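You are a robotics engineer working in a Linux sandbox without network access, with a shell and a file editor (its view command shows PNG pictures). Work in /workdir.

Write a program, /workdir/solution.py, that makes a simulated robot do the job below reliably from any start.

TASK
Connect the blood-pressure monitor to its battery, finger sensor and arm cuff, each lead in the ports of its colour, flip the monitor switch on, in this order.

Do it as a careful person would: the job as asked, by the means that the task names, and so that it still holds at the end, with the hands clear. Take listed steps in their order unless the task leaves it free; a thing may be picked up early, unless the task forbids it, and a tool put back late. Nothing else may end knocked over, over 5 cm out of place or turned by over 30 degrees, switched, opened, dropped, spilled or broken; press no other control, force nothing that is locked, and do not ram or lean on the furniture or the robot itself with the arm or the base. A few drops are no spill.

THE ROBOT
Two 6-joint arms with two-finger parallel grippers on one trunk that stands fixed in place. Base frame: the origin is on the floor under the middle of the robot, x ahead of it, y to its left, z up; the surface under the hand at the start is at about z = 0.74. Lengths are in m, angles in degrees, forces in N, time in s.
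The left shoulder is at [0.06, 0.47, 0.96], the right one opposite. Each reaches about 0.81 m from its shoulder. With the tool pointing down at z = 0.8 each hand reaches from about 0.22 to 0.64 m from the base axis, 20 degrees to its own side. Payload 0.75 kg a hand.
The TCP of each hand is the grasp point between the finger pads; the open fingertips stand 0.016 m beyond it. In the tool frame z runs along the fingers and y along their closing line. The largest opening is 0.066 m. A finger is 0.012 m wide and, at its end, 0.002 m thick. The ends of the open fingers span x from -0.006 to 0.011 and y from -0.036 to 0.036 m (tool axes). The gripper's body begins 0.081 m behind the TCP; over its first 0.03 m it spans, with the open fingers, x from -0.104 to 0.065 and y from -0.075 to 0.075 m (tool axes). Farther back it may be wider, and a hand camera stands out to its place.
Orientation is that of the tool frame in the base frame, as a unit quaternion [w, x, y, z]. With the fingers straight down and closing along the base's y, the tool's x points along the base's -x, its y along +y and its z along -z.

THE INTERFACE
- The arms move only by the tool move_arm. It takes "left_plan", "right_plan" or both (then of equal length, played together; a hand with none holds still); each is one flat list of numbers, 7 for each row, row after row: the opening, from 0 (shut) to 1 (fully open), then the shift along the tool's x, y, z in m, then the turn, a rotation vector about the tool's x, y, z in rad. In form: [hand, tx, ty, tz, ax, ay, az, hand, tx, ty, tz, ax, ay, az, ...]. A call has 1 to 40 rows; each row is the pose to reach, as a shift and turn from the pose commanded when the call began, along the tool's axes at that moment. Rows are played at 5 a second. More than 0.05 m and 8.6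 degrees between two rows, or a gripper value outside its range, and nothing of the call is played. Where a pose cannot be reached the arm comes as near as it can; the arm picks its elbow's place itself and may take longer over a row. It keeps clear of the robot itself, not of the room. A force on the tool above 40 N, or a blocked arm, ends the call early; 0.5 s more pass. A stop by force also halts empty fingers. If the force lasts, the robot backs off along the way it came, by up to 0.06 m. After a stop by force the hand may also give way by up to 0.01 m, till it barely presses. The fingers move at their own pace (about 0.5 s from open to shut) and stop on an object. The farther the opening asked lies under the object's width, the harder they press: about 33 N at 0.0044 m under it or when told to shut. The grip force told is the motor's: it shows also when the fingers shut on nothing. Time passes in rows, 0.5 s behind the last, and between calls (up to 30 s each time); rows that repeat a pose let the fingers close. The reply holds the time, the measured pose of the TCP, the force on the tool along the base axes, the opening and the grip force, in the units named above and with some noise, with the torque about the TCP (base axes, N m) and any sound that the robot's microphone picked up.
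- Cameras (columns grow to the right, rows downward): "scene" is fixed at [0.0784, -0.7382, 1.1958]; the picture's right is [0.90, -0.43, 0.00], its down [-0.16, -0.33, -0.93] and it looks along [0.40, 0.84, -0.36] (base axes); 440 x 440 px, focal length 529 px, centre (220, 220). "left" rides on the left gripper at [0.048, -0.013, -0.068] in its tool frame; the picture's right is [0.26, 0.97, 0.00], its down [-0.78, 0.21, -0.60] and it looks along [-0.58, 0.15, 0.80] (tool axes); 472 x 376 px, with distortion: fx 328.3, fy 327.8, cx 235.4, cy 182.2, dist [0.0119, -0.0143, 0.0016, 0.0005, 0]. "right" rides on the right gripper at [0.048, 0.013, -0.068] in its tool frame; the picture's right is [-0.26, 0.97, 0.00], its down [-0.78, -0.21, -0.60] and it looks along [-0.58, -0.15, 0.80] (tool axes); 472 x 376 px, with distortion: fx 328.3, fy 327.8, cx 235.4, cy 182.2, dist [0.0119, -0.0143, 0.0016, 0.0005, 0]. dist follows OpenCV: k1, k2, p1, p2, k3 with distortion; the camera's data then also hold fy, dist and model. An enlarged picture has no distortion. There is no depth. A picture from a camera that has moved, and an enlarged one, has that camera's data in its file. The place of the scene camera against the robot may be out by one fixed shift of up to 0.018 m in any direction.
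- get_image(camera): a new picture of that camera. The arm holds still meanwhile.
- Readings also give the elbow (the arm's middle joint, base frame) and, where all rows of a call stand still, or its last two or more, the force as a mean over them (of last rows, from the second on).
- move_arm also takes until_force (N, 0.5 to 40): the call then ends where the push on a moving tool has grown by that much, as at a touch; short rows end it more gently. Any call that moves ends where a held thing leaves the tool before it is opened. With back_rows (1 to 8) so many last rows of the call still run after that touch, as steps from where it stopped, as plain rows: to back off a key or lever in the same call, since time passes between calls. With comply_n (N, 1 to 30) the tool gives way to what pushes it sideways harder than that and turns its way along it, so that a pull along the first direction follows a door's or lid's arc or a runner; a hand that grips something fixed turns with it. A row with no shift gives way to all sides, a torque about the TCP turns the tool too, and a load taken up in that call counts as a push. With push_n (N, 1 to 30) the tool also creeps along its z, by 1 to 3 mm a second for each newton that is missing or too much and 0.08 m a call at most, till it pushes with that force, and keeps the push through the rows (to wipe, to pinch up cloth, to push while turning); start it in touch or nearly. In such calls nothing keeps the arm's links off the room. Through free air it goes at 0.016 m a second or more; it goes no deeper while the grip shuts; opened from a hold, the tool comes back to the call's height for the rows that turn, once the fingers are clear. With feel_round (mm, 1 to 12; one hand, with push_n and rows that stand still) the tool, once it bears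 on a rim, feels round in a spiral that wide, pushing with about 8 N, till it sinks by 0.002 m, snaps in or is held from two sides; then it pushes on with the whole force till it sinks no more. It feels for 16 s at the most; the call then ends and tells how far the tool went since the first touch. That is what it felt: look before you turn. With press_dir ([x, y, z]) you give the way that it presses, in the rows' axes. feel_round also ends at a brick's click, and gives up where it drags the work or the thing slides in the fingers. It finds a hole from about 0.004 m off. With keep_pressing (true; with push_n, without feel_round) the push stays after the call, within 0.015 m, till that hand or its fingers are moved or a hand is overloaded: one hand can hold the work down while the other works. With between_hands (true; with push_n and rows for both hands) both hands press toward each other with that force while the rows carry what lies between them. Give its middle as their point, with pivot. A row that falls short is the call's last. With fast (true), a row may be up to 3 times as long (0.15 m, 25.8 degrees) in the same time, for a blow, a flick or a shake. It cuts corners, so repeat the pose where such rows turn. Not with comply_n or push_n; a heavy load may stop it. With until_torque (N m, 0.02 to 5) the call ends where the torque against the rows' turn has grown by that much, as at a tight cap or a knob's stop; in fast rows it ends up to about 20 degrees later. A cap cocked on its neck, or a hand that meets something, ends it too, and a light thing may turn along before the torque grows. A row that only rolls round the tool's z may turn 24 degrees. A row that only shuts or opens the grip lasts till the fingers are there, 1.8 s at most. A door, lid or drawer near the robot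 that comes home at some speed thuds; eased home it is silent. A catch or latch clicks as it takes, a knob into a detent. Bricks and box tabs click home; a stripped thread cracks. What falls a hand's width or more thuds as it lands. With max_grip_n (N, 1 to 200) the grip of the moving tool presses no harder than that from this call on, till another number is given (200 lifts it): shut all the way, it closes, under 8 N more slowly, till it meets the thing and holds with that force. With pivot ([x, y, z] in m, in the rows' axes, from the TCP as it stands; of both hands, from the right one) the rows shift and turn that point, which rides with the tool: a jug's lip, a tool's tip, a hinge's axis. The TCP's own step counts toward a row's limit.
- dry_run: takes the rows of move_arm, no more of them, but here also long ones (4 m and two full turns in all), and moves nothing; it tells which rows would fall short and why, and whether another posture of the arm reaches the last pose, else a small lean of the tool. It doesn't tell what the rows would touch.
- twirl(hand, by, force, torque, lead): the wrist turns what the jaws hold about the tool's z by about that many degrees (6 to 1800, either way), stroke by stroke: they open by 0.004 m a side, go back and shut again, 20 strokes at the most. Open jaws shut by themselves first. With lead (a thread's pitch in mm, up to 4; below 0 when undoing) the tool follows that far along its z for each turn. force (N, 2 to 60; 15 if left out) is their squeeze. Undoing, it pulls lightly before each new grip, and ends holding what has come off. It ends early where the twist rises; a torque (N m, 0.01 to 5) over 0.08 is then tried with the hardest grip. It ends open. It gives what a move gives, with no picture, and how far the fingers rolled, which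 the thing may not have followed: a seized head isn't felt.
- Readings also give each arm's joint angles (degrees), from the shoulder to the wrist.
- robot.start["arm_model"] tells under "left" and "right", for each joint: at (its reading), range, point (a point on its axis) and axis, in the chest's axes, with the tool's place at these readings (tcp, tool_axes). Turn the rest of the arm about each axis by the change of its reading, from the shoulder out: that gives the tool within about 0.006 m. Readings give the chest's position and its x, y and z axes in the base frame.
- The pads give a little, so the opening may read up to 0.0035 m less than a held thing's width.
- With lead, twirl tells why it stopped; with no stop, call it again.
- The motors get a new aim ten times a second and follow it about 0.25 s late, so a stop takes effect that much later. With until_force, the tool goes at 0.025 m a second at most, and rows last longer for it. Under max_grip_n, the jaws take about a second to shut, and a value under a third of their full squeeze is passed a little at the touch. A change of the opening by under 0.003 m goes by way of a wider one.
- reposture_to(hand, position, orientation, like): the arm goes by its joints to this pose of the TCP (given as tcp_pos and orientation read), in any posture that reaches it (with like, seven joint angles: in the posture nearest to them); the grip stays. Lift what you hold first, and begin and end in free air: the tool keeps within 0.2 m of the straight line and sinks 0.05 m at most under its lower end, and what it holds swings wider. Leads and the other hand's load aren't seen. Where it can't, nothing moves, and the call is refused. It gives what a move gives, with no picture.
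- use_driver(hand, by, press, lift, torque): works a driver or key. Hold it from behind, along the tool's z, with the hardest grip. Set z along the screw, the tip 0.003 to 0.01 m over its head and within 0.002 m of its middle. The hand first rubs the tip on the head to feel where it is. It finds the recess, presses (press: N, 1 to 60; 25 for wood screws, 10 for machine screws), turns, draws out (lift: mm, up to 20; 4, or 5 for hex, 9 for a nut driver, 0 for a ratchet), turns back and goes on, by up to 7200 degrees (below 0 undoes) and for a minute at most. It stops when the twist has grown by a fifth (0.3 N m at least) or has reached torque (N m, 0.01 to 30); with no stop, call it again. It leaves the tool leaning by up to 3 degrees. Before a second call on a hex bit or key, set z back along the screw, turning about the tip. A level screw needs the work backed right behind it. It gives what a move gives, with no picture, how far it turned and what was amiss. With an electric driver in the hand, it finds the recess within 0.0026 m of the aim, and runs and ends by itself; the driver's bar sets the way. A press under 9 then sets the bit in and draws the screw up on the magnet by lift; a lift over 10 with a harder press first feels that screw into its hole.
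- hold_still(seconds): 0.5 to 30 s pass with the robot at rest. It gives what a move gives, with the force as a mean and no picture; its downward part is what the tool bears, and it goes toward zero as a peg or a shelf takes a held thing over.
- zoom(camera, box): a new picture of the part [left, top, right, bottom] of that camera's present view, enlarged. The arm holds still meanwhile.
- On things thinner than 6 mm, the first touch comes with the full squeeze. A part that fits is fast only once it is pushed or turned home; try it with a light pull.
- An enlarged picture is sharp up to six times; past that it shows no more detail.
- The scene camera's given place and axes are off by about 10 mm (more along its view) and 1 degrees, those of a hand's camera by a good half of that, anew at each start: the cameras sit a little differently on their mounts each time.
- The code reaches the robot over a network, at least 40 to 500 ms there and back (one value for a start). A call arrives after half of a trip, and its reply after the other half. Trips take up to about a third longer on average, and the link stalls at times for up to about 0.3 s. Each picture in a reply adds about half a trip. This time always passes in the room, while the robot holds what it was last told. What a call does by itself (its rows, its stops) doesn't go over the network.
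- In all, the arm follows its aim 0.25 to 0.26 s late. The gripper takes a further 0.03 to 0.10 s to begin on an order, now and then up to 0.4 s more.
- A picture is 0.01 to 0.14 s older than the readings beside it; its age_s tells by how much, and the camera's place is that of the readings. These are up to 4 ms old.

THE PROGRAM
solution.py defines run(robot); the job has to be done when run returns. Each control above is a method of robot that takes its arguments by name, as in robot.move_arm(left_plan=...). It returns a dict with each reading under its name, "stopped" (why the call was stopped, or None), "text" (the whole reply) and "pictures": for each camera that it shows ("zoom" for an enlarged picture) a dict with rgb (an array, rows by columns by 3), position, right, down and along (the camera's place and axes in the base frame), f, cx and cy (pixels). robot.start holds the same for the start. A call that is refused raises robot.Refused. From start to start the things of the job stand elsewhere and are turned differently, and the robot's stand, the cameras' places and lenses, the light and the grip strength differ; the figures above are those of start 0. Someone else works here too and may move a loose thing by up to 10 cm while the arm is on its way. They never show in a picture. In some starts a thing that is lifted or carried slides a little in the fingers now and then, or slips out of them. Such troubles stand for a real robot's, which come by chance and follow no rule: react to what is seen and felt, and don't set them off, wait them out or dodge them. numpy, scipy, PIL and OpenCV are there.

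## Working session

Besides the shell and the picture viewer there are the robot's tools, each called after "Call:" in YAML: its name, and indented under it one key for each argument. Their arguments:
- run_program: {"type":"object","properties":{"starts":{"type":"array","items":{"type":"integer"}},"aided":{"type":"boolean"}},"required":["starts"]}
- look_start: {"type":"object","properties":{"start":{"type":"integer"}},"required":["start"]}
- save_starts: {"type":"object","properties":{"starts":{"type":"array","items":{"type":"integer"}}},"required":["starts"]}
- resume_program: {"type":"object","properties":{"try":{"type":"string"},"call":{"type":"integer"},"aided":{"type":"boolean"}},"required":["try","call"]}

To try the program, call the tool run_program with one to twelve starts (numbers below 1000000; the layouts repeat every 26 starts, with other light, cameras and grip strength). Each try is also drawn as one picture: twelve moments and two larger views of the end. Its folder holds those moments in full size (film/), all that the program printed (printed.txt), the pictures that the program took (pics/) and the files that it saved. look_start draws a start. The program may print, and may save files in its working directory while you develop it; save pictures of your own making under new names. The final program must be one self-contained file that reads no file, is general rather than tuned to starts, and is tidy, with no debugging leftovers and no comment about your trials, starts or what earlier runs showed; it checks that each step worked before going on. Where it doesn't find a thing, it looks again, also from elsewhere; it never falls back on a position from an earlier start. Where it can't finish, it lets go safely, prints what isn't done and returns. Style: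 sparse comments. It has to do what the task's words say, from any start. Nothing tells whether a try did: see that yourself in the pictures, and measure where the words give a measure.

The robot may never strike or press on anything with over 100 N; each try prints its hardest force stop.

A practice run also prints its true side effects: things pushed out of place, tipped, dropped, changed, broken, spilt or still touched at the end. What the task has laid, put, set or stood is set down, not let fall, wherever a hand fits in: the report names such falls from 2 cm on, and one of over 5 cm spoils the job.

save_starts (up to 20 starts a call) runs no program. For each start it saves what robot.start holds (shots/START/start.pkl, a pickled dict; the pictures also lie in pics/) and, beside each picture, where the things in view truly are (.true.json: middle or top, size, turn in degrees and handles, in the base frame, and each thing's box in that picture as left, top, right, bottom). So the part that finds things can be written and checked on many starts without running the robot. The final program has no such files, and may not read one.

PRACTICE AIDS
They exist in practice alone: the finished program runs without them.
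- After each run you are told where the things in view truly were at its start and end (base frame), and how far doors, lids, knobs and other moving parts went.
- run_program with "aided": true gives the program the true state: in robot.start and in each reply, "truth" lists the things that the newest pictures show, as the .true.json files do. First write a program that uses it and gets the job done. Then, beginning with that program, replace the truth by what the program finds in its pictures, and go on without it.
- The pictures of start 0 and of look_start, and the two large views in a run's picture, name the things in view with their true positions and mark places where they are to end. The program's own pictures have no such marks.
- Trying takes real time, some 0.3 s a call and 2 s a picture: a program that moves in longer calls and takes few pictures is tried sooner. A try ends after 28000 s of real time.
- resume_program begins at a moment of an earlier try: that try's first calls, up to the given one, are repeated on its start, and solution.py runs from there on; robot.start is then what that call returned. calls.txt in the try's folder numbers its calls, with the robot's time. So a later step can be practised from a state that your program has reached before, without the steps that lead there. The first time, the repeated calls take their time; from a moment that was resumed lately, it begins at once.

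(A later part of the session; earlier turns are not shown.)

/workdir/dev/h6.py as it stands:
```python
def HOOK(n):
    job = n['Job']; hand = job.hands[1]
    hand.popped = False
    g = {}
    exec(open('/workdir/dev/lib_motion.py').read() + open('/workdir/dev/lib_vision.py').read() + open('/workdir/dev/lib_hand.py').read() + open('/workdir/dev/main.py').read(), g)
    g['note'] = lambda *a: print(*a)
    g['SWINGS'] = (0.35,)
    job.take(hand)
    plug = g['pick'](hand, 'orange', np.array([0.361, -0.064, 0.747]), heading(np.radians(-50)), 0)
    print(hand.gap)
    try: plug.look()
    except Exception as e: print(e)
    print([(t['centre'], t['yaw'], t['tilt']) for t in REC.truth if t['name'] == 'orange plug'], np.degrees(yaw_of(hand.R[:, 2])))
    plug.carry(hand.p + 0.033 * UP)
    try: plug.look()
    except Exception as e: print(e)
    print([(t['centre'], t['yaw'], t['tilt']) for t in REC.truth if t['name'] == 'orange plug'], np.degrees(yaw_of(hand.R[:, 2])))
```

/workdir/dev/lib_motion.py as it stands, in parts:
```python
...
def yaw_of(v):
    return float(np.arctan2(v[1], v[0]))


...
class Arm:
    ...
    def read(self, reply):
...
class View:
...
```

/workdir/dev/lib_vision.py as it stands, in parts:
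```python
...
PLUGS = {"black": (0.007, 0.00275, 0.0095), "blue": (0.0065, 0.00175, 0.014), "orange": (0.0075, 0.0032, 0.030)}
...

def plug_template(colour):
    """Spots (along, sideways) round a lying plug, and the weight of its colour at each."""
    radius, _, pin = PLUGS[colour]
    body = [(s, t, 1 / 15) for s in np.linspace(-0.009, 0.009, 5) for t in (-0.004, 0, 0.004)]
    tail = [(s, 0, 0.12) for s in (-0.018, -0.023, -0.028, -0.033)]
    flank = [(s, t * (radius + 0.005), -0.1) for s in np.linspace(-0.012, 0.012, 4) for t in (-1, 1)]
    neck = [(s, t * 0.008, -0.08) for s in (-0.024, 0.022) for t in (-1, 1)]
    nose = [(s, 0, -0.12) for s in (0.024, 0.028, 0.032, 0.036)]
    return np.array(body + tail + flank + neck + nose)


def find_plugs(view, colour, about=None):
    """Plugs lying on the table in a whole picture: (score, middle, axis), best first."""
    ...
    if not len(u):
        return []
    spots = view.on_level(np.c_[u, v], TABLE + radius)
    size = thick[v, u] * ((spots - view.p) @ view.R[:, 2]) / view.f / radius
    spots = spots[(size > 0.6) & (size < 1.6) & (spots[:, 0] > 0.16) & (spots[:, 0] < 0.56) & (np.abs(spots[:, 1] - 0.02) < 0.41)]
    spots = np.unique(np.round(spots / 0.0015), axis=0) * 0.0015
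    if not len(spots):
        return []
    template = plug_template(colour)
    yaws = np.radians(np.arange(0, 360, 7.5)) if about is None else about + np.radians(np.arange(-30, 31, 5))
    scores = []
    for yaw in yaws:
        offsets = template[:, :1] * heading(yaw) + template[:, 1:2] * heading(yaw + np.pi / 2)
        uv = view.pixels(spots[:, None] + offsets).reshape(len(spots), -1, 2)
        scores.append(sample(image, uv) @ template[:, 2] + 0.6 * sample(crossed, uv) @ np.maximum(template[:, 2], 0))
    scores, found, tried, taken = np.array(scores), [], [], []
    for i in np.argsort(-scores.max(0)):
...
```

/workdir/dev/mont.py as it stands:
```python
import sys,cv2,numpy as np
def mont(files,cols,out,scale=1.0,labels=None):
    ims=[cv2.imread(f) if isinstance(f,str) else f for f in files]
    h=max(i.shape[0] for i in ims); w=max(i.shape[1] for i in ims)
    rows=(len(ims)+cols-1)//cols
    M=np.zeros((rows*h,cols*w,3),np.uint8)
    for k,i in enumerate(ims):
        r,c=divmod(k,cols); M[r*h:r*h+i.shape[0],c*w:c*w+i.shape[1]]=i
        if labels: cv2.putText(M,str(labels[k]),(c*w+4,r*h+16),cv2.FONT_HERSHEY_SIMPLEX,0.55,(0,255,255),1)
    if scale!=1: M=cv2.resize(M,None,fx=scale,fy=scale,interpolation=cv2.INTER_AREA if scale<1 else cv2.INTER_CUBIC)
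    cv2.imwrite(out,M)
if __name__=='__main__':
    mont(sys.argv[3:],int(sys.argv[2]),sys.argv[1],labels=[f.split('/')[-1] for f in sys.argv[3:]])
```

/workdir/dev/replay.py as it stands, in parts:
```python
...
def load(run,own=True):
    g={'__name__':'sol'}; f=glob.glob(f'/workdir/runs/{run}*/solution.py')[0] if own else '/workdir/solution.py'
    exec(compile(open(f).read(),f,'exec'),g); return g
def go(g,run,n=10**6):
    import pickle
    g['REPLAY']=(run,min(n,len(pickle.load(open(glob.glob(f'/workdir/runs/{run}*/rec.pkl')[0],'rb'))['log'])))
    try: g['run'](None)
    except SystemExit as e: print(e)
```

```bash
cd /workdir/dev; sed -n 278,340p main.py; cat off.py hook.sh replay.py v3.py top.py; cat ../runs/031_start13/notes.txt | head -150
```

```text
        hand = self.hand
        for attempt in range(4):
            way = self.line_up(port)
            hand.heard = ""
            try:
                port.taken = (self.approach(port, way) and self.feed(port, way)
                              and (self.enter(port, way) or attempt > 0 and self.feel(port) and self.enter(port, way))
                              and self.seat(port, way))
            finally:
                if not port.taken:
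                    note('MISS', self.colour)  #D
                    hand.move(hand.p - max(self.offset(port)[0] + 0.03, 0.005) * port.course(), step=0.004, touching=True)
            if port.taken:
                return
        raise Failed("plug would not go home")

    def put_back(self):
        if self.held():
            for p, R in self.trail[:0:-1]:
                self.hand.move(p, R, step=0.015, touching=True)
            self.set_down(*self.trail[0])

    def set_down(self, p, R):
        self.hand.move(p + 0.008 * UP, R, step=0.008, touching=True)
        self.hand.move(p - 0.001 * UP, R, step=0.004, touching=True)
        self.hand.relax()


def let_go(hand):
    hand.grip(0.028)
    hand.move(hand.p - 0.025 * level(hand.R[:, 2]) + 0.045 * UP, step=0.012, touching=True)


def sight(hand, colour, centre, axis, side):
    """Find a plug again from close by; side tells which of two is meant: 1 the left one, -1 the right one."""
    aim, asides = centre, [0.05, -0.05]
    for _ in range(5):
        way = easy_heading(hand, aim + 0.05 * UP, axis, (0, 0.25, 0.5, 0.75), back=0.078)
        hand.move(aim - 0.078 * way + 0.062 * UP, facing(way))
        view = hand.look()
        found = [f[1:] for f in find_plugs(view, colour, yaw_of(axis)) if np.linalg.norm(f[1] - centre) < 0.14][:2]
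        note('plugs', *[((f[0] * 1e3).astype(int).tolist(), int(np.degrees(yaw_of(f[1])))) for f in found])  #D
        if found:
            place, way = max(found, key=lambda f: side * f[0][1] if side else -np.linalg.norm(f[0] - centre))
            place = (place + view.on_level(view.pixels(place), centre[2])[0]) / 2
            if np.linalg.norm((place - aim)[:2]) < (0.03 if len(found) > abs(side) else 0.018):
                return place, level(way)
            aim, axis = np.r_[place[:2], centre[2]], level(way)
        elif asides:
            aim = centre + asides.pop() * across(axis)[0]
    raise Failed("plug not seen")


def pick(hand, colour, centre, axis, side):
    hand.opening = 1.0
    centre, axis = sight(hand, colour, centre, axis, side)
    swing = rot(UP * wrap(yaw_of(easy_heading(hand, centre, axis, SWINGS)) - yaw_of(axis)))
    reaches = [(0.006, 0.006, 0.025, 0.18, 0.11), (0.016, 0.016, 0.009, 0.055, 0.06)] + 3 * [(0.009, 0.009, 0.008, 0.03, 0.06)]
    for k, reach in enumerate(reaches):
        view = hand.look_at(centre, 0.065)
        fit = fit_close(view, colour, centre, axis, reach)
        if fit[2] < 0.45:
            fit = max(fit, fit_close(view, colour, centre, axis, (0.02, 0.02, 0.012, 0.11, 0.21)), key=lambda f: f[2])
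import sys,pickle,glob,json,time
for f in ('lib_motion','lib_vision'): exec(open(f'/workdir/dev/{f}.py').read())
from mont import mont
np.set_printoptions(precision=2,suppress=True,linewidth=170)
def q2R(q):
    w,*v=unit(q); return rot(2*np.arctan2(np.linalg.norm(v),w)*unit(v))
def bright(v): return np.ascontiguousarray((255*(v.rgb[...,::-1]/255.)**0.6).astype(np.uint8))
def dots(im,uv,c=(0,0,255),r=1):
    for u in uv:
        if np.all(np.abs(u)<5000): cv2.circle(im,tuple(np.round(u).astype(int)),r,c,-1)
def startview(s,side):
    st=pickle.load(open(f'/workdir/shots/{s}/start.pkl','rb'))
    p,R,gap=np.array(st[side+'_tcp_pos']),q2R(st[side+'_orientation']),st[side+'_finger_gap']
    v=View(st['pictures'][side]).moved(R.T,-R.T@p)
    m,q=fit_mount(v,gap); w=m.moved(R,p); w.hand=(p,R,gap)
    w.white=np.median(w.rgb[:100,140:330].reshape(-1,3),axis=0)
    return w,q,(m.p-v.p)*1e3
def truth(s):
    th={}
    for c in ['scene','left','right']:
        for t in json.load(open(f'/workdir/shots/{s}/pics/000_{c}.true.json'))['things']: th[(t['name'],tuple(t['centre']))]=t
    return list(th.values())
def loadlog(run):
    out=[]
    for tag,d,a in pickle.load(open(glob.glob(f'/workdir/runs/{run}*/log.pkl')[0],'rb')):
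        v=View.__new__(View); v.__dict__=d; out.append((tag,v,a))
    return out
exec(open('/workdir/dev/lib_hand.py').read())
def run(robot): pass
exec(open('/workdir/dev/rec.py').read())
def loadrec(run):
    """yields (index, name, kw, reply, view or None) with hands calibrated at their first get_image"""
    old=pickle.load(open(glob.glob(f'/workdir/runs/{run}/rec.pkl')[0],'rb'))
    class R: pass
    rb=R(); rb.start=_unpack(old['start'])
    H={s:Hand(rb,s) for s in('left','right')}; done=set(); out=[]
    for i,(n,kw,r) in enumerate(old['log']):
        if isinstance(r,str): continue
        r=_unpack(r); v=None
        if n=='move_arm':
            for s,h in H.items():
                h.read(r)
                if s+'_plan' in kw: h.opening=kw[s+'_plan'][-7]
        elif n in('get_image','zoom') and kw['camera']!='scene':
            h=H[kw['camera']]; pic=list(r['pictures'].values())[0]
            if h.side not in done:
                done.add(h.side); h.look=lambda h=h,pic=pic:h.placed(pic); h.calibrate()
            v=h.placed(pic); v.side=h.side; v.opening=h.opening
        out.append((i+1,n,kw,r,v))
    return out
# usage: hook.sh RUN N hookfile   (old run's own code + fresh rec.py + hook)
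cd /workdir; sed '/^# ---- dev only ----/,$d' runs/$1/solution.py > solution.py; cat dev/rec.py dev/$3 >> solution.py; echo "REPLAY=('$1',$2)" >> solution.py; python3 -m py_compile solution.py
"""offline replay of a run with its own solution.py; usage: g=load('012'); patch; go(g,'012')"""
import glob,sys
def load(run,own=True):
    g={'__name__':'sol'}; f=glob.glob(f'/workdir/runs/{run}*/solution.py')[0] if own else '/workdir/solution.py'
    exec(compile(open(f).read(),f,'exec'),g); return g
def go(g,run,n=10**6):
    import pickle
    g['REPLAY']=(run,min(n,len(pickle.load(open(glob.glob(f'/workdir/runs/{run}*/rec.pkl')[0],'rb'))['log'])))
    try: g['run'](None)
    except SystemExit as e: print(e)
from off import *
ims=[];lab=[]
for a in sys.argv[3:]:
    run,I=a.split(':'); Z={i:v for i,n,kw,r,v in loadrec(run) if v}
    for i in eval('['+I+']'): ims.append(bright(Z[i])); lab.append(f'{run[9:]}:{i}')
mont(ims,int(sys.argv[1]),'m.png',float(sys.argv[2]),labels=lab)
"""top-down maps of lookout views: top.py cols RUN:calls ... ('all' = every look of a 'loose' note)"""
from off import *
import re
ims=[];lab=[]
X,Y=np.meshgrid(np.arange(0.58,0.14,-0.0015),np.arange(0.40,-0.42,-0.0015),indexing='ij')
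P=np.stack([X,Y,0*X+0.745],-1)
for a in sys.argv[2:]:
    run,I=a.split(':'); Z={i:v for i,n,kw,r,v in loadrec(run) if v}
    if I=='all': I=','.join(l.split()[0] for l in open(f'/workdir/runs/{run}/notes.txt') if ' loose ' in l)
    for i in eval('['+I+']'):
        v=Z[max(k for k in Z if k<=i)]; uv=v.pixels(P).reshape(*X.shape,2).astype(np.float32); uv[((P-v.p)@v.R[:,2]<0.05)]=-9
        C=(P-v.p)@v.R; uv[np.hypot(C[...,0],C[...,1])>1.1*C[...,2]]=-9
        im=cv2.remap(bright(v),uv[...,0],uv[...,1],cv2.INTER_LINEAR)
        for x in(0.2,0.3,0.4,0.5):
            for y in np.arange(-0.4,0.41,0.1): cv2.drawMarker(im,(int((0.4-y)/0.0015),int((0.58-x)/0.0015)),(0,0,255) if abs(y)<0.01 else (0,160,0),0,5)
        ims.append(im); lab.append(f'{run[9:]}:{i}')
mont(ims,int(sys.argv[1]),'m.png',labels=lab)
 12 black (0.98, [522, 288, 778]) (0.62, [546, 139, 772]) (0.96, [547, 149, 772]) (0.63, [517, -53, 783]) (0.6, [551, -62, 804]) (0.51, [658, -209, 755]) (0.56, [607, -181, 808])
 12 blue (0.95, [549, -7, 769]) (0.97, [552, -1, 774]) (0.96, [536, -110, 770])
 12 orange (0.96, [548, 71, 770]) (0.97, [529, -263, 776])
 15 loose orange 0.04 ([451, 52, 747], -31) ([418, 18, 747], -36)
 15 stow [429.2  73.9] [432.5 -46.4]
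 15 == black
 17 loose black 0.22 ([473, 252, 747], 8) ([482, 193, 747], 7)
 17 cover 0.0
 22 port [516.8 284.7 784. ] [57.2  3.5  0.9] 1.0
 24 plugs ([475, 192, 749], 3)
 26 plugs ([489, 191, 742], 7)
 27 plug [-15.8  -2.5 108.1] [-40.2   3.6  40.6] 69 [-6.4 10.8  5.3]
 30 plug [12.3  1.3 33.2] [-40.2   0.1  40.9] 67 [-8.2 10.3  6.1]
 33 plug [ 4.8  0.8 11.3] [-40.8  -0.2  40.2] 64 [-9.6 10.   7.6]
 33 lying [ 4.8  0.  11.3] 44.6 0
 36 held [  4.2   0.3 -10.7] 43.5 43 0.0 12.5
 40 held [  4.6   0.4 -10.8] 42.9 44 0.0 12.5
 40 track [ 0.8  0.5 -0.6] 0.39 [0. 0. 0.]
 42 held [  4.6   0.4 -10.7] 42.9 42 0.0 12.5
 42 track [-0.3  0.2  0.1] 0.36 [0. 0. 0.]
 42 aim -34.2 [-0.   0.8 -0.8]
 44 held [  4.9   0.5 -10.8] 42.9 43 0.0 12.5
 44 track [-0.   0.4  0.2] 0.31 [0. 0. 0.]
 44 aim -19.6 [-0.   0.1 -0.3]
 44   feed -19.6 [-0.   0.1 -0.3] 0.0 [-10.7   6.1   6.3]
 45   feed -16.4 [ 0.1 -1.5 -0.4] 0.0 [-10.    7.6   5.7]
 46   feed -14.2 [ 0.1 -1.1 -0.7] 0.8 [-9.9  4.9  7. ]
 47   feed -11.0 [-0.   0.2 -0.5] 0.3 [-10.4   6.1   5.5]
 49 held [  4.3   0.4 -10.7] 42.8 45 0.0 12.5
 49 track [ 0.  -0.2 -0.2] 0.26 [-0.1  0.9  0.5]
 49   feed -8.3 [-0.1  1.5  0.3] 0.0 [-11.6   5.9   4.8]
 50   feed -7.1 [-0.   0.2  0.2] 0.5 [-10.9   6.    6.8]
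 51   feed -5.8 [-0.   0.1  0. ] 0.5 [-10.9   6.6   6.5]
 52   feed -4.7 [ 0.  -0.3  0. ] 0.5 [-10.5   6.8   5.9]
 54 held [  4.3   0.4 -10.7] 42.9 44 0.0 12.5
 54 track [-0.   0.   0.1] 0.23 [-0.   0.6  0.2]
 54   feed -3.0 [-0.1  0.7  0.8] 0.0 [-11.4   6.1   6.1]
 55   feed -2.6 [-0.   0.5  0.6] 0.4 [-11.2   6.9   4.6]
 56   feed -1.8 [-0.   0.1 -0.3] 0.3 [-10.3   7.7   5.9]
 58 held [  4.1   0.3 -10.7] 42.9 45 0.0 12.5
 58 track [-0.   0.1  0.3] 0.23 [-0.   0.5  0.3]
 58   feed -1.6 [ 0.  -0.3 -0.4] 0.8 [-9.6  5.6  4.7]
 59   feed -0.2 [-0.   0.2 -0.6] 0.0 [-12.    6.5   6.2]
 60   feed 0.9 [ 0.  -0.3  0.2] 0.0 [-11.3   6.3   5.4]
 61   feed 1.2 [ 0.  -0.4  0.3] 0.5 [-11.8   6.1   5.6]
 62   feed 2.7 [-0.   0.1 -0.5] 0.0 [-8.2  5.6  6.5]
 63   feed 2.8 [-0.   0.3 -0.5] 0.7 [-10.7   5.6   5.5]
 64   feed 3.0 [-0.   0.2 -0.5] 1.2 [-14.    7.6   7.1]
 65   feed 3.8 [-0.   0.4 -0.5] 0.9 [-12.    5.4   7. ]
 66   feed 4.3 [-0.   0.4 -0.4] 1.2 [-12.3   5.6   7.5]
 67   push 2 5.0 [-0.   0.4 -0.6] [-17.8   8.5   9.3] 
 68   push 4 5.8 [-0.   0.3 -0.6] [-20.3   9.2   9.1] 
 69   push 5 6.4 [ 0.   0.2 -1. ] [-20.5   8.2   9. ] 
 70   push 5 6.8 [ 0.   0.2 -1.1] [-22.3   7.4  11.3] 
 71   push 7 8.5 [-0.   0.3 -0.5] [-22.    7.8  10.4] 
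 72   push 7 11.0 [-0.   0.3 -0.7] [-24.9   7.8  10.4] heard: snap
 75 == black
 79 loose black 0.19 ([451, 252, 747], -11)
 79 cover 0.0
 84 port [534.  141.  784.4] [57.3 -0.3  1.3] 1.0
 86 plugs
 88 plugs
 90 plugs
 92 plugs ([458, 251, 742], -17)
 94 plugs
 94 FAILED black plug not seen
 94 == black
 98 loose black 0.25 ([452, 252, 747], -15)
 98 cover 0.0
103 port [533.9 140.7 784.6] [57.3 -0.4  1.2] 1.0
105 plugs
107 plugs
109 plugs ([458, 251, 742], -17)
111 plugs
113 plugs
113 FAILED black plug not seen
113 == black
117 loose black 0.25 ([452, 252, 747], -15)
117 cover 0.0
122 port [534.2 140.7 784.4] [57.3 -0.4  1.1] 1.0
124 plugs
126 plugs
128 plugs ([458, 251, 743], -17)
130 plugs
132 plugs
132 FAILED black plug not seen
132 == black
136 loose black 0.25 ([452, 252, 747], -16)
136 cover 0.0
141 port [534.1 140.6 784.3] [57.3 -0.4  1.1] 1.0
143 plugs ([460, 251, 742], -17)
144 plug [ -5.9   3.5 104.7] [-39.5  -1.8  41.5] 52 [ 8.3 -9.  -9.3]
147 plug [13.8  3.3 32. ] [-39.8  -0.3  41.2] 61 [-8.5  4.1  9.7]
151 plug [ 1.5  0.3 13.5] [-46.6  -2.9  33.2] 40 [ 6.5 -4.   5.5]
153 plug [ 2.   0.1 12.4] [-45.1  -2.1  35.3] 41 [-10.9   5.    7.2]
153 lying [ 2.   0.  12.4] 38.1 0
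156 held [  7.2   0.4 -11.8] 45.3 26 0.0 12.7
160 held [  7.8   0.4 -11.7] 44.7 45 0.0 12.7
160 track [ 0.9  0.7 -0.6] 0.4 [0. 0. 0.]
162 held [  7.3   0.3 -11.7] 44.8 45 0.0 12.7
162 track [-0.5  0.5 -0.1] 0.39 [0. 0. 0.]
162 aim -33.8 [ 0.  -0.6 -2.2]
164 held [  7.3   0.3 -11.6] 44.7 44 0.0 12.7
164 track [-0.   0.1  0.1] 0.33 [0. 0. 0.]
164 aim -21.0 [-0.  -0.5 -0.1]
164   feed -21.0 [-0.  -0.5 -0.1] 0.0 [-10.5   9.9   6. ]
165   feed -17.3 [-0.  -0.5  0.1] 0.0 [-11.3  11.2   5.1]
166   feed -14.7 [ 0.  -0.1 -0.8] 0.4 [-10.2  10.    5.4]
167   feed -11.0 [-0.   0.1  0.5] 0.0 [-10.9  11.3   5.1]
169 held [  7.3   0.3 -11.7] 44.7 45 0.0 12.7
169 track [-0.  -0.1  0.3] 0.27 [ 0.   1.1 -0.1]
169   feed -9.1 [-0.   0.2  0.2] 0.3 [-10.6  11.7   6.1]
170   feed -5.9 [-0.  -0.2  1.2] 0.0 [-7.1  5.1  6. ]
171   feed -5.0 [-0.  -0.3  1.4] 0.2 [-6.9  5.8  6.1]
172   feed -4.6 [ 0.   0.7 -0.8] 0.8 [-11.    8.6   6.2]
174 held [  7.5   0.4 -11.7] 44.7 46 0.0 12.7
174 track [ 0.   0.1 -0. ] 0.24 [0.  0.7 0.3]
174   feed -3.8 [ 0.   0.1 -0.4] 0.9 [-11.2  10.8   5.5]
175   feed -3.2 [ 0.   0.1 -0.7] 0.9 [-9.8  9.2  5.2]
176   feed -2.6 [ 0.  -0.8 -1. ] 1.0 [-10.9  11.4   4.8]
177   feed -2.3 [ 0.  -1.  -0.8] 1.4 [-10.2  11.5   6.6]
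179 held [  7.3   0.3 -11.6] 44.7 45 0.0 12.7
179 track [ 0.  0. -0.] 0.22 [-0.   0.6  0.3]
179   feed -0.2 [-0.  -0.1  0.6] 0.0 [-4.8  5.1  4.3]
180   feed 0.7 [-0.  -0.5  0.4] 0.0 [-8.1  7.5  5.8]
181   feed 0.7 [-0.  -0.1 -0. ] 0.8 [-11.5  12.3   6. ]
182   feed 1.7 [ 0.   0.9 -0. ] 0.5 [-12.7  12.5   6.6]
183   feed 2.0 [ 0.   0.9 -0. ] 0.9 [-10.3  10.3   5.5]
184   feed 3.5 [ 0.   0.6 -0.3] 0.1 [-14.4  15.4   7.2]
185   feed 3.9 [ 0.   0.6 -0.2] 0.4 [-12.4  12.    8. ]
186   feed 4.2 [ 0.   0.6 -0.3] 0.9 [-16.3  15.6   7.8]
187   push 2 4.8 [ 0.   0.8 -0.4] [-17.7  15.8   6.5] 
188   push 4 5.2 [ 0.   0.8 -0.4] [-17.3  11.5   6.4] 
189   push 6 6.1 [ 0.   0.6 -0.3] [-21.8  14.1   8.9] 
190   push 5 6.4 [ 0.   0.4 -0.3] [-21.2  14.1   9.6] 
191   push 7 6.6 [ 0.   0.4 -0.5] [-21.7  11.8   7.3] 
192   push 10 7.4 [ 0.   0.5 -0.4] [-21.4  10.8   7.7] 
193   push 12 9.8 [ 0.   0.7 -0.5] [-22.   11.1   4.9] heard: snap
200 loose orange 0.04 ([445, 58, 747], -35) ([418, 18, 747], -34)
200 stow [433.5  76.1] [430.8 -44.5]
203 loose -1 [421.7 -43.1] ([414, 33, 747], -40) ([446, 71, 747], -41)
207 plugs ([428, 9, 740], -37) ([462, 50, 738], -41)
208 plug [-20.9  -8.4 113.8] [-39.9   3.4  41. ] 64 [-5.9 10.2  4.9]
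211 plug [12.6 -0.1 30.6] [-40.1   0.1  41. ] 65 [-5.5  8.4  8.3]
214 plug [ 5.2  0.4 10.9] [-40.9   0.3  40.1] 60 [-7.1  8.1  8.4]
214 lying [ 5.2  0.  10.9] 44.5 0
215 move left [421.7 -43.1 747. ] -27 [  6.3 -18.5  -0.9]
227 loose -1 [425.  -40.8] ([417, -41, 747], -43)
230 loose 1 [430.6  72.7] ([453, 56, 747], -31)
230 == blue
```

```bash
cd /workdir/dev; sed -n 150,330p ../runs/031_start13/notes.txt; python3 v3.py 4 0.9 031_start13:24,26,86,88,90,92,94,143
```

```text
230 == blue
233 loose blue -0.19 ([424, -173, 747], 23) ([447, -227, 747], 22)
233 cover 0.0
238 port [518.6 -21.6 781. ] [56.9 -6.5 -0.7] 1.0
241 port [519.4 -22.8 782.7] [56.9 -6.4 -0.3] 1.0
243 plugs ([438, -188, 751], 22) ([464, -247, 747], 25)
244 plug [-12. -19.  93.] [-41.9   1.3  39.1] 68 [  3.    9.5 -10.2]
247 plug [14.8  4.5 35.9] [-41.9   0.4  39.1] 64 [-7.5 -5.1  7.1]
251 plug [ 7.4  0.5 10.1] [-41.1  -0.2  39.9] 71 [ 5.9  8.2 -6.5]
254 plug [ 5.4 -0.3 12.2] [-41.3  -0.3  39.7] 70 [-8.4 -7.4 10.7]
254 lying [ 5.4 -0.  12.2] 43.9 0
257 held [  4.4  -0.1 -12. ] 43.4 43 0.0 11.4
261 held [  4.9  -0.3 -12.2] 43.8 40 0.0 11.4
261 track [ -1.   -7.6 -19.7] 0.0 [0. 0. 0.]
261 MISS blue
270 FAILED blue port lost from sight
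270 == blue
281 blue (0.95, [551, -7, 767]) (0.97, [551, 0, 774]) (0.95, [538, -110, 768])
283 loose blue -0.19 ([425, -173, 747], 9) ([440, -221, 747], 1)
283 cover 0.0
288 port [518.7 -21.6 781.1] [56.9 -6.4 -0.7] 1.0
291 port [518.8 -22.4 782.4] [56.9 -6.4 -0.4] 1.0
293 plugs ([434, -197, 747], 7) ([451, -251, 745], 0)
294 plug [ -7.9 -26.7  93.8] [-41.4  -1.2  39.6] 71 [ 3.6 10.4 -9.3]
297 plug [10.4  1.8 37.1] [-41.7  -0.5  39.3] 72 [-6.1 -7.7  7.2]
300 plug [ 6.7  0.8 10.6] [-41.1   0.6  40. ] 68 [-5.  -9.4  8.6]
303 plug [ 5.3 -0.1 12.1] [-41.3   0.8  39.7] 68 [-8.2 -8.8 10.8]
303 lying [ 5.3 -0.  12.1] 43.9 0
306 held [  4.5  -0.2 -11.5] 43.6 43 0.0 11.5
310 held [  5.7  -0.3 -14.4] 27.7 40 0.0 11.5
310 MISS blue
319 FAILED blue plug slid in the fingers
319 == blue
323 loose blue -0.2 ([432, -175, 747], -15) ([434, -217, 747], -17)
323 cover 0.0
328 port [519.3 -24.7 782.7] [56.9 -6.6 -0.1] 1.0
330 plugs ([427, -205, 744], -17) ([430, -250, 742], -19)
331 plug [ -8.5 -31.7  94.4] [-41.2  -1.9  39.8] 68 [ 4.9 13.2 -7.8]
334 plug [ 6.7  4.8 35.8] [-41.6   0.2  39.4] 72 [-6.2 -9.6  7.2]
338 plug [ 6.7  1.9 10.9] [-40.7   0.1  40.3] 67 [ -6.  -10.5   8.5]
341 plug [ 4.7 -2.3 12.9] [-40.7  -0.1  40.3] 65 [ 2.7  2.6 -3.3]
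344 plug [ 5.8  1.1 11.8] [-40.7   0.1  40.3] 66 [ 0.8  2.1 -3.5]
344 lying [ 5.8  0.  11.8] 44.7 0
347 held [  3.9  -0.2 -11.9] 44.1 45 0.0 11.5
351 held [  3.9  -0.2 -11.9] 44.1 42 0.0 11.5
351 track [ -2.3 -19.8   7.2] 0.0 [0. 0. 0.]
351 MISS blue
360 FAILED blue port lost from sight
360 == blue
372 blue (0.95, [548, -7, 769]) (0.97, [549, 0, 775]) (0.96, [536, -109, 770])
374 loose blue -0.19 ([432, -176, 747], -25) ([429, -212, 747], -26)
374 cover 0.0
379 port [518.5 -21.8 781.2] [56.9 -6.5 -0.7] 1.0
382 port [519.3 -22.2 782.9] [56.9 -6.4 -0.4] 1.0
384 plugs ([422, -248, 741], -27) ([423, -208, 743], -27)
386 plugs ([427, -207, 745], -27) ([427, -247, 743], -28)
387 plug [-10.4  -0.5  98. ] [-41.    0.2  40. ] 70 [ 4.4 13.5 -7.9]
390 plug [13.1  4.2 32.8] [-41.   -0.5  40.1] 70 [-3.  -3.3  5.6]
393 plug [ 5.6  0.7 11.7] [-41.1  -0.   39.9] 65 [ -8.8 -11.5   9.4]
393 lying [ 5.6  0.  11.7] 44.2 0
396 held [  4.2  -0.2 -11.8] 44.0 43 0.0 11.5
400 held [  4.2  -0.3 -11.8] 44.2 38 0.0 11.5
400 track [ -2.1 -18.7   7.7] 0.0 [0. 0. 0.]
400 MISS blue
409 FAILED blue port lost from sight
409 == blue
421 blue (0.95, [549, -7, 769]) (0.97, [550, 0, 774]) (0.95, [537, -109, 768])
423 loose blue -0.19 ([431, -176, 747], -30) ([426, -209, 747], -31)
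423 cover 0.0
428 port [518.8 -21.8 781.3] [56.9 -6.5 -0.6] 1.0
431 port [519.  -22.4 782.7] [56.9 -6.4 -0.4] 1.0
433 plugs ([417, -246, 741], -31) ([421, -208, 743], -31)
435 plugs ([421, -244, 744], -32) ([425, -207, 745], -31)
436 plug [-11.8  -0.2  98.8] [-41.3   0.   39.7] 68 [ 4.8 14.7 -8.2]
439 plug [11.3  4.6 32.9] [-41.3  -0.4  39.8] 70 [-5.5 -6.4  6.1]
442 plug [ 6.2  1.  11.1] [-40.8   0.2  40.3] 68 [ -9.6 -11.7   8.6]
442 lying [ 6.2  0.  11.1] 44.6 0
445 held [  3.3  -0.1 -11.4] 43.7 39 0.0 11.4
449 held [  3.3  -0.1 -11.4] 44.0 38 0.0 11.4
449 track [ -1.9 -17.5   8.2] 0.0 [0. 0. 0.]
449 MISS blue
458 FAILED blue port lost from sight
458 == blue
470 blue (0.95, [548, -7, 769]) (0.97, [551, 0, 775]) (0.95, [537, -109, 769])
472 loose blue -0.19 ([431, -177, 747], -32) ([424, -208, 747], -32)
472 cover 0.0
477 port [518.7 -21.9 781.4] [56.9 -6.6 -0.7] 1.0
480 port [519.3 -22.4 782.5] [56.9 -6.4 -0.4] 1.0
482 plugs ([416, -245, 741], -34) ([420, -208, 743], -34)
484 plugs ([418, -242, 743], -34) ([424, -208, 745], -34)
485 plug [-11.5  -0.8 101.2] [-41.1  -0.4  39.9] 69 [ 4.7 14.  -7. ]
488 plug [11.7  6.5 32.3] [-40.9  -0.   40.1] 69 [-8.3 -9.2  6.3]
491 plug [ 5.5  1.  11.6] [-41.  -0.  40.] 67 [ -8.7 -13.5   8.1]
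491 lying [ 5.5  0.  11.6] 44.3 0
494 held [  4.1  -0.1 -11.3] 43.6 35 0.0 11.7
498 held [  4.1  -0.2 -11.4] 43.8 39 0.0 11.7
498 track [ -1.6 -14.5   6.7] 0.0 [0. 0. 0.]
498 MISS blue
507 FAILED blue port lost from sight
507 == blue
518 blue (0.95, [549, -7, 769]) (0.97, [549, -1, 776]) (0.96, [536, -109, 770])
520 loose blue -0.19 ([432, -177, 747], -33) ([424, -207, 747], -33)
520 cover 0.0
525 port [518.7 -21.8 781.3] [56.9 -6.5 -0.7] 1.0
528 port [519.5 -22.6 783.1] [56.9 -6.4 -0.3] 1.0
530 plugs ([412, -242, 741], -35) ([418, -208, 743], -35)
532 plugs ([416, -241, 743], -34) ([423, -209, 745], -35)
533 plug [-11.5  -1.3  99. ] [-40.9  -0.1  40.1] 69 [ 6.4 14.5 -7.8]
536 plug [11.8  5.6 33.2] [-41.   -0.3  40. ] 69 [-7.3 -6.8  6.1]
539 plug [ 5.5  0.9 11.6] [-40.9  -0.2  40.1] 67 [ -8.2 -11.9   7.5]
539 lying [ 5.5  0.  11.6] 44.4 0
542 held [  4.   -0.2 -11.3] 44.0 40 0.0 11.6
546 held [  4.1  -0.3 -11.3] 43.9 39 0.0 11.6
546 track [ -1.8 -16.    7.4] 0.0 [0. 0. 0.]
546 MISS blue
555 FAILED blue port lost from sight
555 == blue
567 blue (0.95, [549, -7, 769]) (0.97, [552, 0, 773]) (0.95, [538, -109, 768])
569 loose blue -0.18 ([430, -177, 747], -35) ([421, -205, 747], -33)
569 cover 0.0
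574 port [520.1 -22.1 782. ] [56.9 -6.5 -0.5] 1.0
577 port [519.4 -22.3 782.5] [56.9 -6.4 -0.3] 1.0
579 plugs ([418, -208, 743], -36) ([410, -240, 742], -34)
581 plugs ([414, -239, 744], -34) ([422, -208, 745], -36)
582 plug [-11.9  -0.9  99.8] [-40.9  -0.3  40.1] 69 [ 5.3 15.  -7.7]
585 plug [12.3  6.8 32.8] [-41.   -0.1  40. ] 68 [ -6.6 -11.    6.1]
588 plug [ 6.2  1.1 11.1] [-40.9  -0.   40.2] 66 [-4.9 -9.6  5.9]
588 lying [ 6.2  0.  11.1] 44.5 0
591 held [  4.2  -0.2 -11.7] 44.5 40 0.0 11.5
595 held [  4.3  -0.2 -11.7] 44.0 38 0.0 11.5
595 track [ -1.7 -15.8   6.9] 0.0 [0. 0. 0.]
595 MISS blue
604 FAILED blue port lost from sight
604 == blue
616 blue (0.96, [547, -7, 770]) (0.97, [549, 0, 776]) (0.95, [538, -109, 768])
618 loose blue -0.19 ([432, -176, 747], -34) ([421, -204, 747], -33)
618 cover 0.0
623 port [518.6 -22.1 781.1] [56.9 -6.5 -0.7] 1.0
626 port [519.2 -22.6 782.5] [56.9 -6.4 -0.4] 1.0
628 plugs ([419, -209, 743], -36) ([409, -240, 741], -33)
630 plugs ([414, -239, 743], -35) ([424, -208, 745], -36)
631 plug [-10.   -0.4  99.1] [-41.   -0.3  40. ] 70 [ 5.4 14.5 -7.9]
634 plug [13.7  4.6 32.1] [-40.8  -0.4  40.2] 69 [-4.9 -8.3  6.4]
637 plug [ 6.5  0.7 11.1] [-41.   -0.3  40.1] 66 [ -7.2 -11.8   7.9]
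637 lying [ 6.5  0.  11.1] 44.4 0
640 held [  3.7  -0.2 -11.6] 44.3 42 0.0 11.4
644 held [  3.8  -0.3 -11.7] 44.1 42 0.0 11.4
644 track [ -2.2 -20.4   8.9] 0.0 [0. 0. 0.]
644 MISS blue
653 FAILED blue port lost from sight
653 == blue
665 blue (0.95, [550, -7, 768]) (0.97, [550, 0, 775]) (0.95, [538, -109, 769])
667 loose blue -0.18 ([431, -175, 747], -35) ([419, -203, 747], -33)
667 cover 0.0
672 port [518.3 -21.9 781.1] [56.9 -6.5 -0.7] 1.0
675 port [519.2 -22.8 782.9] [56.9 -6.5 -0.3] 1.0
677 plugs ([419, -207, 743], -36) ([409, -240, 741], -35)
679 plugs ([423, -206, 745], -36) ([412, -237, 744], -35)
680 plug [-10.5  -0.2  99. ] [-41.1  -0.3  39.9] 68 [ 5.4 15.2 -8.6]
683 plug [11.6  4.2 33.7] [-41.   -0.9  40. ] 69 [ -7.2 -10.9   6.7]
686 plug [ 6.  -0.1 11.6] [-41.    0.2  40. ] 66 [ -6.3 -10.6   8. ]
686 lying [ 6.  -0.  11.6] 44.3 0
689 held [  4.3  -0.2 -11.4] 43.7 38 0.0 11.7
693 held [  4.5  -0.3 -11.6] 43.7 40 0.0 11.7
693 track [ -2.2 -20.2   8.4] 0.0 [0. 0. 0.]
693 MISS blue
702 FAILED blue port lost from sight
702 == blue
713 blue (0.95, [549, -7, 769]) (0.97, [549, -1, 776]) (0.95, [537, -109, 769])
715 loose blue -0.18 ([432, -174, 747], -35) ([418, -203, 747], -34)
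715 cover 0.0
720 port [518.7 -21.9 781.3] [56.9 -6.5 -0.6] 1.0
723 port [519.1 -22.5 782.5] [56.9 -6.4 -0.4] 1.0
725 plugs ([420, -206, 743], -37) ([406, -237, 741], -35)
727 plugs ([411, -237, 743], -37) ([423, -205, 745], -37)
728 plug [-9.9 -0.6 98.3] [-41.1   0.3  39.9] 68 [ 5.7 14.8 -7.9]
731 plug [11.5  5.2 33.9] [-41.2  -0.4  39.8] 68 [ -7.4 -10.5   5.8]
734 plug [ 5.5  0.3 11.6] [-40.7  -0.3  40.3] 67 [ -5.2 -10.4   7.8]
734 lying [ 5.5  0.  11.6] 44.7 0
737 held [  4.9  -0.2 -11.4] 44.0 38 0.0 11.5
741 held [  5.   -0.3 -11.6] 44.3 39 0.0 11.5
```

View /workdir/dev/m.png

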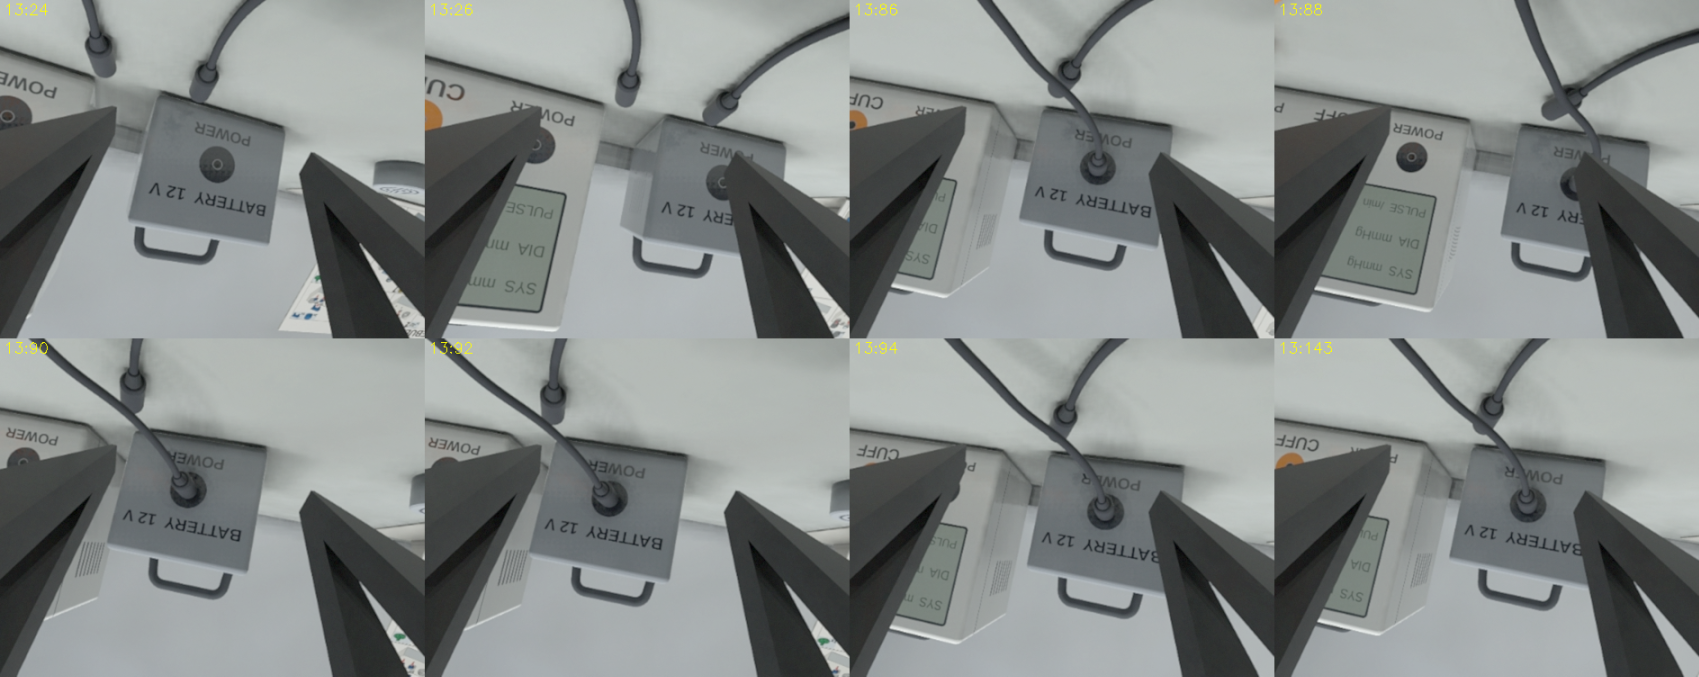

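```bash
cd /workdir/dev; nproc; cat > col.py <<'EOF'
"""collect find_plugs calls from replays"""
import sys,pickle,glob,os
os.environ['OMP_NUM_THREADS']='1'; os.environ['OPENBLAS_NUM_THREADS']='1'
from replay import *
from multiprocessing import Pool
def work(run):
    g=load(run); out=[]; f0=g['find_plugs']
    def f(view,colour,about=None):
        r=f0(view,colour,about)
        out.append((run,len(g['REC'].log),dict(view.__dict__),colour,about,r)); return r
    g['find_plugs']=f; go(g,run)
    pickle.dump(out,open(f'/tmp/fp_{run}.pkl','wb')); return len(out)
runs=[os.path.basename(p) for a in sys.argv[1:] for p in sorted(glob.glob('/workdir/runs/'+a))]
with Pool(4) as p: print(p.map(work,runs,1))
EOF
time python3 col.py '030_*' '031_*' 2>&1 | tail -5
```

```text
2
Not done: orange lead to the arm cuff, monitor switch (the orange lead would not go in)
Not done: blue lead to the finger sensor, orange lead to the arm cuff, monitor switch (the blue lead would not go in)
Not done: orange lead to the arm cuff, monitor switch (the orange lead would not go in)
[90, 38, 39, 46, 40, 34, 53, 115, 35, 34, 37, 101]
real	5m21.429s
user	10m19.651s
sys	0m7.839s
```

```bash
cd /workdir/dev; cat > fpt.py <<'EOF'
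from off import *
import os
from multiprocessing import Pool
def load():
    out=[]
    for f in sorted(glob.glob('/tmp/fp_*.pkl')):
        for run,i,d,colour,about,r in pickle.load(open(f,'rb')):
            v=View.__new__(View); v.__dict__=d; out.append((run,i,v,colour,about,r))
    return out
def fmt(r): return [(round(float(f[0]),2),(f[1]*1e3).astype(int).tolist(),int(np.degrees(yaw_of(f[2])))) for f in r]
def work(k):
    run,i,v,colour,about,r=S[k]; return find_plugs(v,colour,about)
if __name__=='__main__':
    S=[s for s in load() if eval(sys.argv[1],dict(zip('run i v colour about r'.split(),s)))]
    print(len(S))
    with Pool(2) as p: R=p.map(work,range(len(S)))
    for (run,i,v,colour,about,r),n in zip(S,R):
        same=len(r)==len(n) and all(min(np.linalg.norm(a[1]-b[1]) for b in n)<0.008 for a in r)
        if not same or len(sys.argv)>2: print(run,i,colour,fmt(r),'->',fmt(n))
EOF
python3 - <<'EOF'
import re
s=open('lib_vision.py').read()
s=s.replace('''def plug_template(colour):
    """Spots (along, sideways) round a lying plug, and the weight of its colour at each."""
    radius, _, pin = PLUGS[colour]
''','''def plug_template(colour, from_behind):
    """Spots (along, sideways) round a lying plug, and the weight of its colour at each."""
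    radius = PLUGS[colour][0]
''')
s=s.replace('''    nose = [(s, 0, -0.12) for s in (0.024, 0.028, 0.032, 0.036)]
''','''    nose = [(s, 0, -0.03 if from_behind else -0.12) for s in (0.024, 0.028, 0.032, 0.036)]
''')
s=s.replace("template = plug_template(colour)","template = plug_template(colour, about is not None)")
open('lib_vision.py','w').write(s)
EOF
time OMP_NUM_THREADS=1 python3 fpt.py "about is not None"
```

```text
199
030_start12 51 black [(2.35, [427, 111, 746], 3), (2.22, [395, 157, 756], 19), (2.1, [391, 155, 756], 13)] -> [(2.35, [427, 111, 746], 3), (2.22, [395, 157, 756], 19)]
030_start2 346 blue [(2.48, [372, -93, 749], 23), (2.06, [623, -59, 718], 38)] -> [(2.48, [372, -93, 749], 23), (2.22, [600, -74, 716], 51), (2.16, [639, -51, 719], 34)]
030_start2 348 blue [(2.48, [379, -89, 750], 22), (2.09, [646, -92, 718], 44)] -> [(2.48, [379, -89, 750], 22), (2.23, [667, -78, 721], 38), (2.19, [645, -100, 713], 50)]
030_start2 486 orange [(2.26, [419, -41, 761], -28)] -> [(2.26, [419, -41, 761], -28), (2.09, [413, -36, 757], -30)]
030_start6 406 orange [(2.35, [424, -56, 751], -26)] -> [(2.35, [424, -56, 751], -26), (2.16, [416, -51, 751], -28)]
031_start13 24 black [(2.39, [475, 192, 749], 3)] -> [(2.39, [473, 192, 749], 3), (2.21, [480, 251, 743], 7)]
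031_start13 26 black [(2.47, [489, 191, 742], 7)] -> [(2.47, [489, 191, 742], 7), (2.09, [454, 238, 754], 16)]
031_start13 90 black [] -> [(2.12, [455, 252, 742], -16)]
031_start13 105 black [] -> [(2.1, [460, 251, 742], -17)]
031_start13 124 black [] -> [(2.08, [459, 251, 742], -17)]
031_start18 26 black [(2.42, [397, 208, 750], -19), (2.28, [410, 265, 755], -8)] -> [(2.42, [397, 208, 750], -19), (2.33, [393, 209, 749], -19), (2.28, [410, 265, 755], -8)]
031_start18 28 black [(2.42, [396, 211, 749], -18), (2.28, [410, 268, 755], -9)] -> [(2.42, [396, 211, 749], -18), (2.28, [410, 268, 755], -9), (2.14, [400, 269, 757], -14)]
031_start18 155 orange [(2.47, [418, 12, 744], -27), (2.39, [449, 69, 745], -28)] -> [(2.47, [417, 13, 745], -27), (2.4, [445, 70, 746], -28), (2.27, [415, 14, 744], -26)]
031_start18 331 orange [(2.41, [467, -41, 743], -28), (2.38, [453, 64, 745], -27)] -> [(2.43, [467, -41, 743], -28), (2.41, [448, 66, 746], -30), (2.27, [465, -40, 743], -28)]
031_start18 400 orange [(2.36, [446, -55, 752], -27)] -> [(2.36, [446, -55, 752], -27), (2.29, [442, -53, 751], -27)]
031_start19 27 black [(2.18, [414, 165, 753], -15)] -> [(2.18, [414, 165, 753], -15), (2.1, [393, 165, 761], -12)]
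031_start19 87 black [(2.2, [437, 219, 754], -15)] -> [(2.2, [437, 219, 754], -15), (2.13, [418, 221, 760], -15)]
031_start19 229 blue [(2.38, [414, -222, 758], -43)] -> [(2.38, [412, -221, 757], -41), (2.28, [408, -218, 757], -39)]
031_start19 231 blue [(2.45, [406, -217, 755], -39)] -> [(2.45, [406, -217, 755], -39), (2.31, [404, -215, 755], -38)]
real	0m26.826s
user	0m44.472s
sys	0m3.404s
```

```bash
cd /workdir/dev; for r in ../runs/030_* ../runs/031_*; do echo $r; head -3 $r/notes.txt | tail -2 | cut -c1-220; done; grep -n "loose\|stow\|move \|FAILED" ../runs/031_start19/notes.txt | head -50
```

```text
../runs/030_start0
 12 blue (0.97, [555, 9, 776]) (0.95, [543, 14, 769]) (0.95, [501, -93, 766])
 12 orange (0.98, [555, 88, 777]) (0.94, [544, -265, 765])
../runs/030_start10
 12 blue (0.91, [530, -12, 755]) (0.98, [531, -121, 777]) (0.97, [546, -6, 775]) (0.51, [534, -110, 770])
 12 orange (0.92, [523, 66, 757]) (0.45, [556, 75, 763]) (0.98, [531, -264, 778])
../runs/030_start12
 12 blue (0.96, [551, -9, 773]) (0.98, [546, 15, 779]) (0.98, [526, -97, 777])
 12 orange (0.95, [549, 70, 768]) (0.98, [530, -266, 777])
../runs/030_start2
 13 blue (0.92, [525, 14, 757]) (0.99, [560, -13, 788]) (0.98, [519, -142, 791]) (0.98, [512, -137, 779])
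 13 orange (0.92, [520, 92, 759]) (0.99, [554, 65, 787]) (0.98, [540, -288, 792])
../runs/030_start4
 12 blue (0.94, [509, -3, 763]) (0.95, [527, 11, 768]) (0.92, [547, -107, 759])
 12 orange (0.93, [512, 74, 761]) (0.93, [548, -268, 762])
../runs/030_start6
 12 blue (0.96, [533, 0, 773]) (0.99, [543, 13, 782]) (0.99, [537, -102, 780]) (0.94, [545, -90, 766])
 12 orange (0.96, [527, 77, 771]) (0.99, [555, -264, 781])
../runs/031_start0
 12 blue (0.97, [555, 10, 776]) (0.95, [544, 14, 768]) (0.94, [502, -93, 766])
 12 orange (0.98, [555, 88, 777]) (0.94, [544, -265, 765])
../runs/031_start13
 12 blue (0.95, [549, -7, 769]) (0.97, [552, -1, 774]) (0.96, [536, -110, 770])
 12 orange (0.96, [548, 71, 770]) (0.97, [529, -263, 776])
../runs/031_start15
 13 blue (0.93, [538, 2, 760]) (0.93, [536, -11, 761]) (0.92, [520, -131, 758])
 13 orange (0.92, [542, 81, 759]) (0.92, [518, -296, 759])
../runs/031_start16
 12 blue (0.95, [539, 2, 769]) (0.98, [560, -16, 776]) (0.97, [523, -122, 776]) (0.66, [591, -151, 794]) (0.78, [527, -112, 773])
 12 orange (0.95, [540, 80, 767]) (0.97, [562, 62, 775]) (0.97, [543, -279, 776])
../runs/031_start18
 12 blue (0.95, [543, -30, 767]) (1.0, [538, 31, 786]) (0.99, [539, -97, 780])
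 12 orange (0.93, [544, 49, 762]) (0.97, [556, -257, 773]) (0.99, [537, -253, 783])
../runs/031_start19
 13 blue (0.99, [516, -24, 780]) (1.0, [534, -108, 786]) (0.99, [535, 19, 788]) (0.69, [537, -100, 775])
 13 orange (0.97, [519, 53, 773]) (0.99, [533, -261, 782])
4: 15 loose orange 0.02 ([408, 46, 747], -19) ([387, -7, 747], -20)
5: 15 stow [402.2  54.7] [398.  -69.3]
7: 17 loose black 0.16 ([424, 189, 747], -15) ([404, 134, 747], -19)
55: 77 loose black 0.19 ([427, 190, 747], -21)
106:142 loose orange 0.02 ([408, 47, 747], -18) ([387, -7, 747], -20)
107:142 stow [401.2  50.8] [398.7 -72.9]
108:150 loose 1 [398.9  50.1] ([408, 48, 747], -19) ([387, -7, 747], -21)
110:153 loose blue -0.17 ([386, -146, 747], 29) ([420, -197, 747], 28)
162:219 loose blue -0.2 ([425, -199, 747], -36)
221:292 loose orange 0.02 ([408, 46, 747], -19)
222:294 loose orange 0.07 ([408, 48, 747], -20)
223:297 loose orange -0.03 ([427, 83, 747], -14)
224:300 loose orange 0.26
225:302 loose orange 0.08 ([407, 48, 747], -20)
226:305 loose orange -0.08
227:307 loose orange -0.26
237:332 FAILED orange plug not clear in the fingers
239:336 loose orange 0.05 ([408, 48, 747], -20)
240:338 loose orange 0.1 ([408, 48, 747], -20) ([387, -6, 747], -21)
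297:406 loose orange -0.01
298:409 loose orange 0.04
299:412 loose orange -0.06
300:414 loose orange 0.26
301:416 loose orange 0.08
302:419 loose orange -0.08
303:421 loose orange -0.26
304:421 FAILED orange plug not found
306:423 loose orange -0.01
307:426 loose orange 0.04
308:429 loose orange -0.06 ([530, 109, 747], 177)
310:431 FAILED orange pose out of reach
312:435 loose orange 0.11
313:437 loose orange 0.16
314:439 loose orange 0.06
315:441 loose orange 0.26
316:443 loose orange 0.08
317:446 loose orange -0.08
318:448 loose orange -0.26
319:448 FAILED orange plug not found
321:451 loose orange 0.11
322:453 loose orange 0.16
323:455 loose orange 0.06
324:457 loose orange 0.26
325:459 loose orange 0.08
326:462 loose orange -0.08
327:464 loose orange -0.26
328:464 FAILED orange plug not found
330:466 loose orange 0.11
331:468 loose orange 0.16
332:470 loose orange 0.06
```

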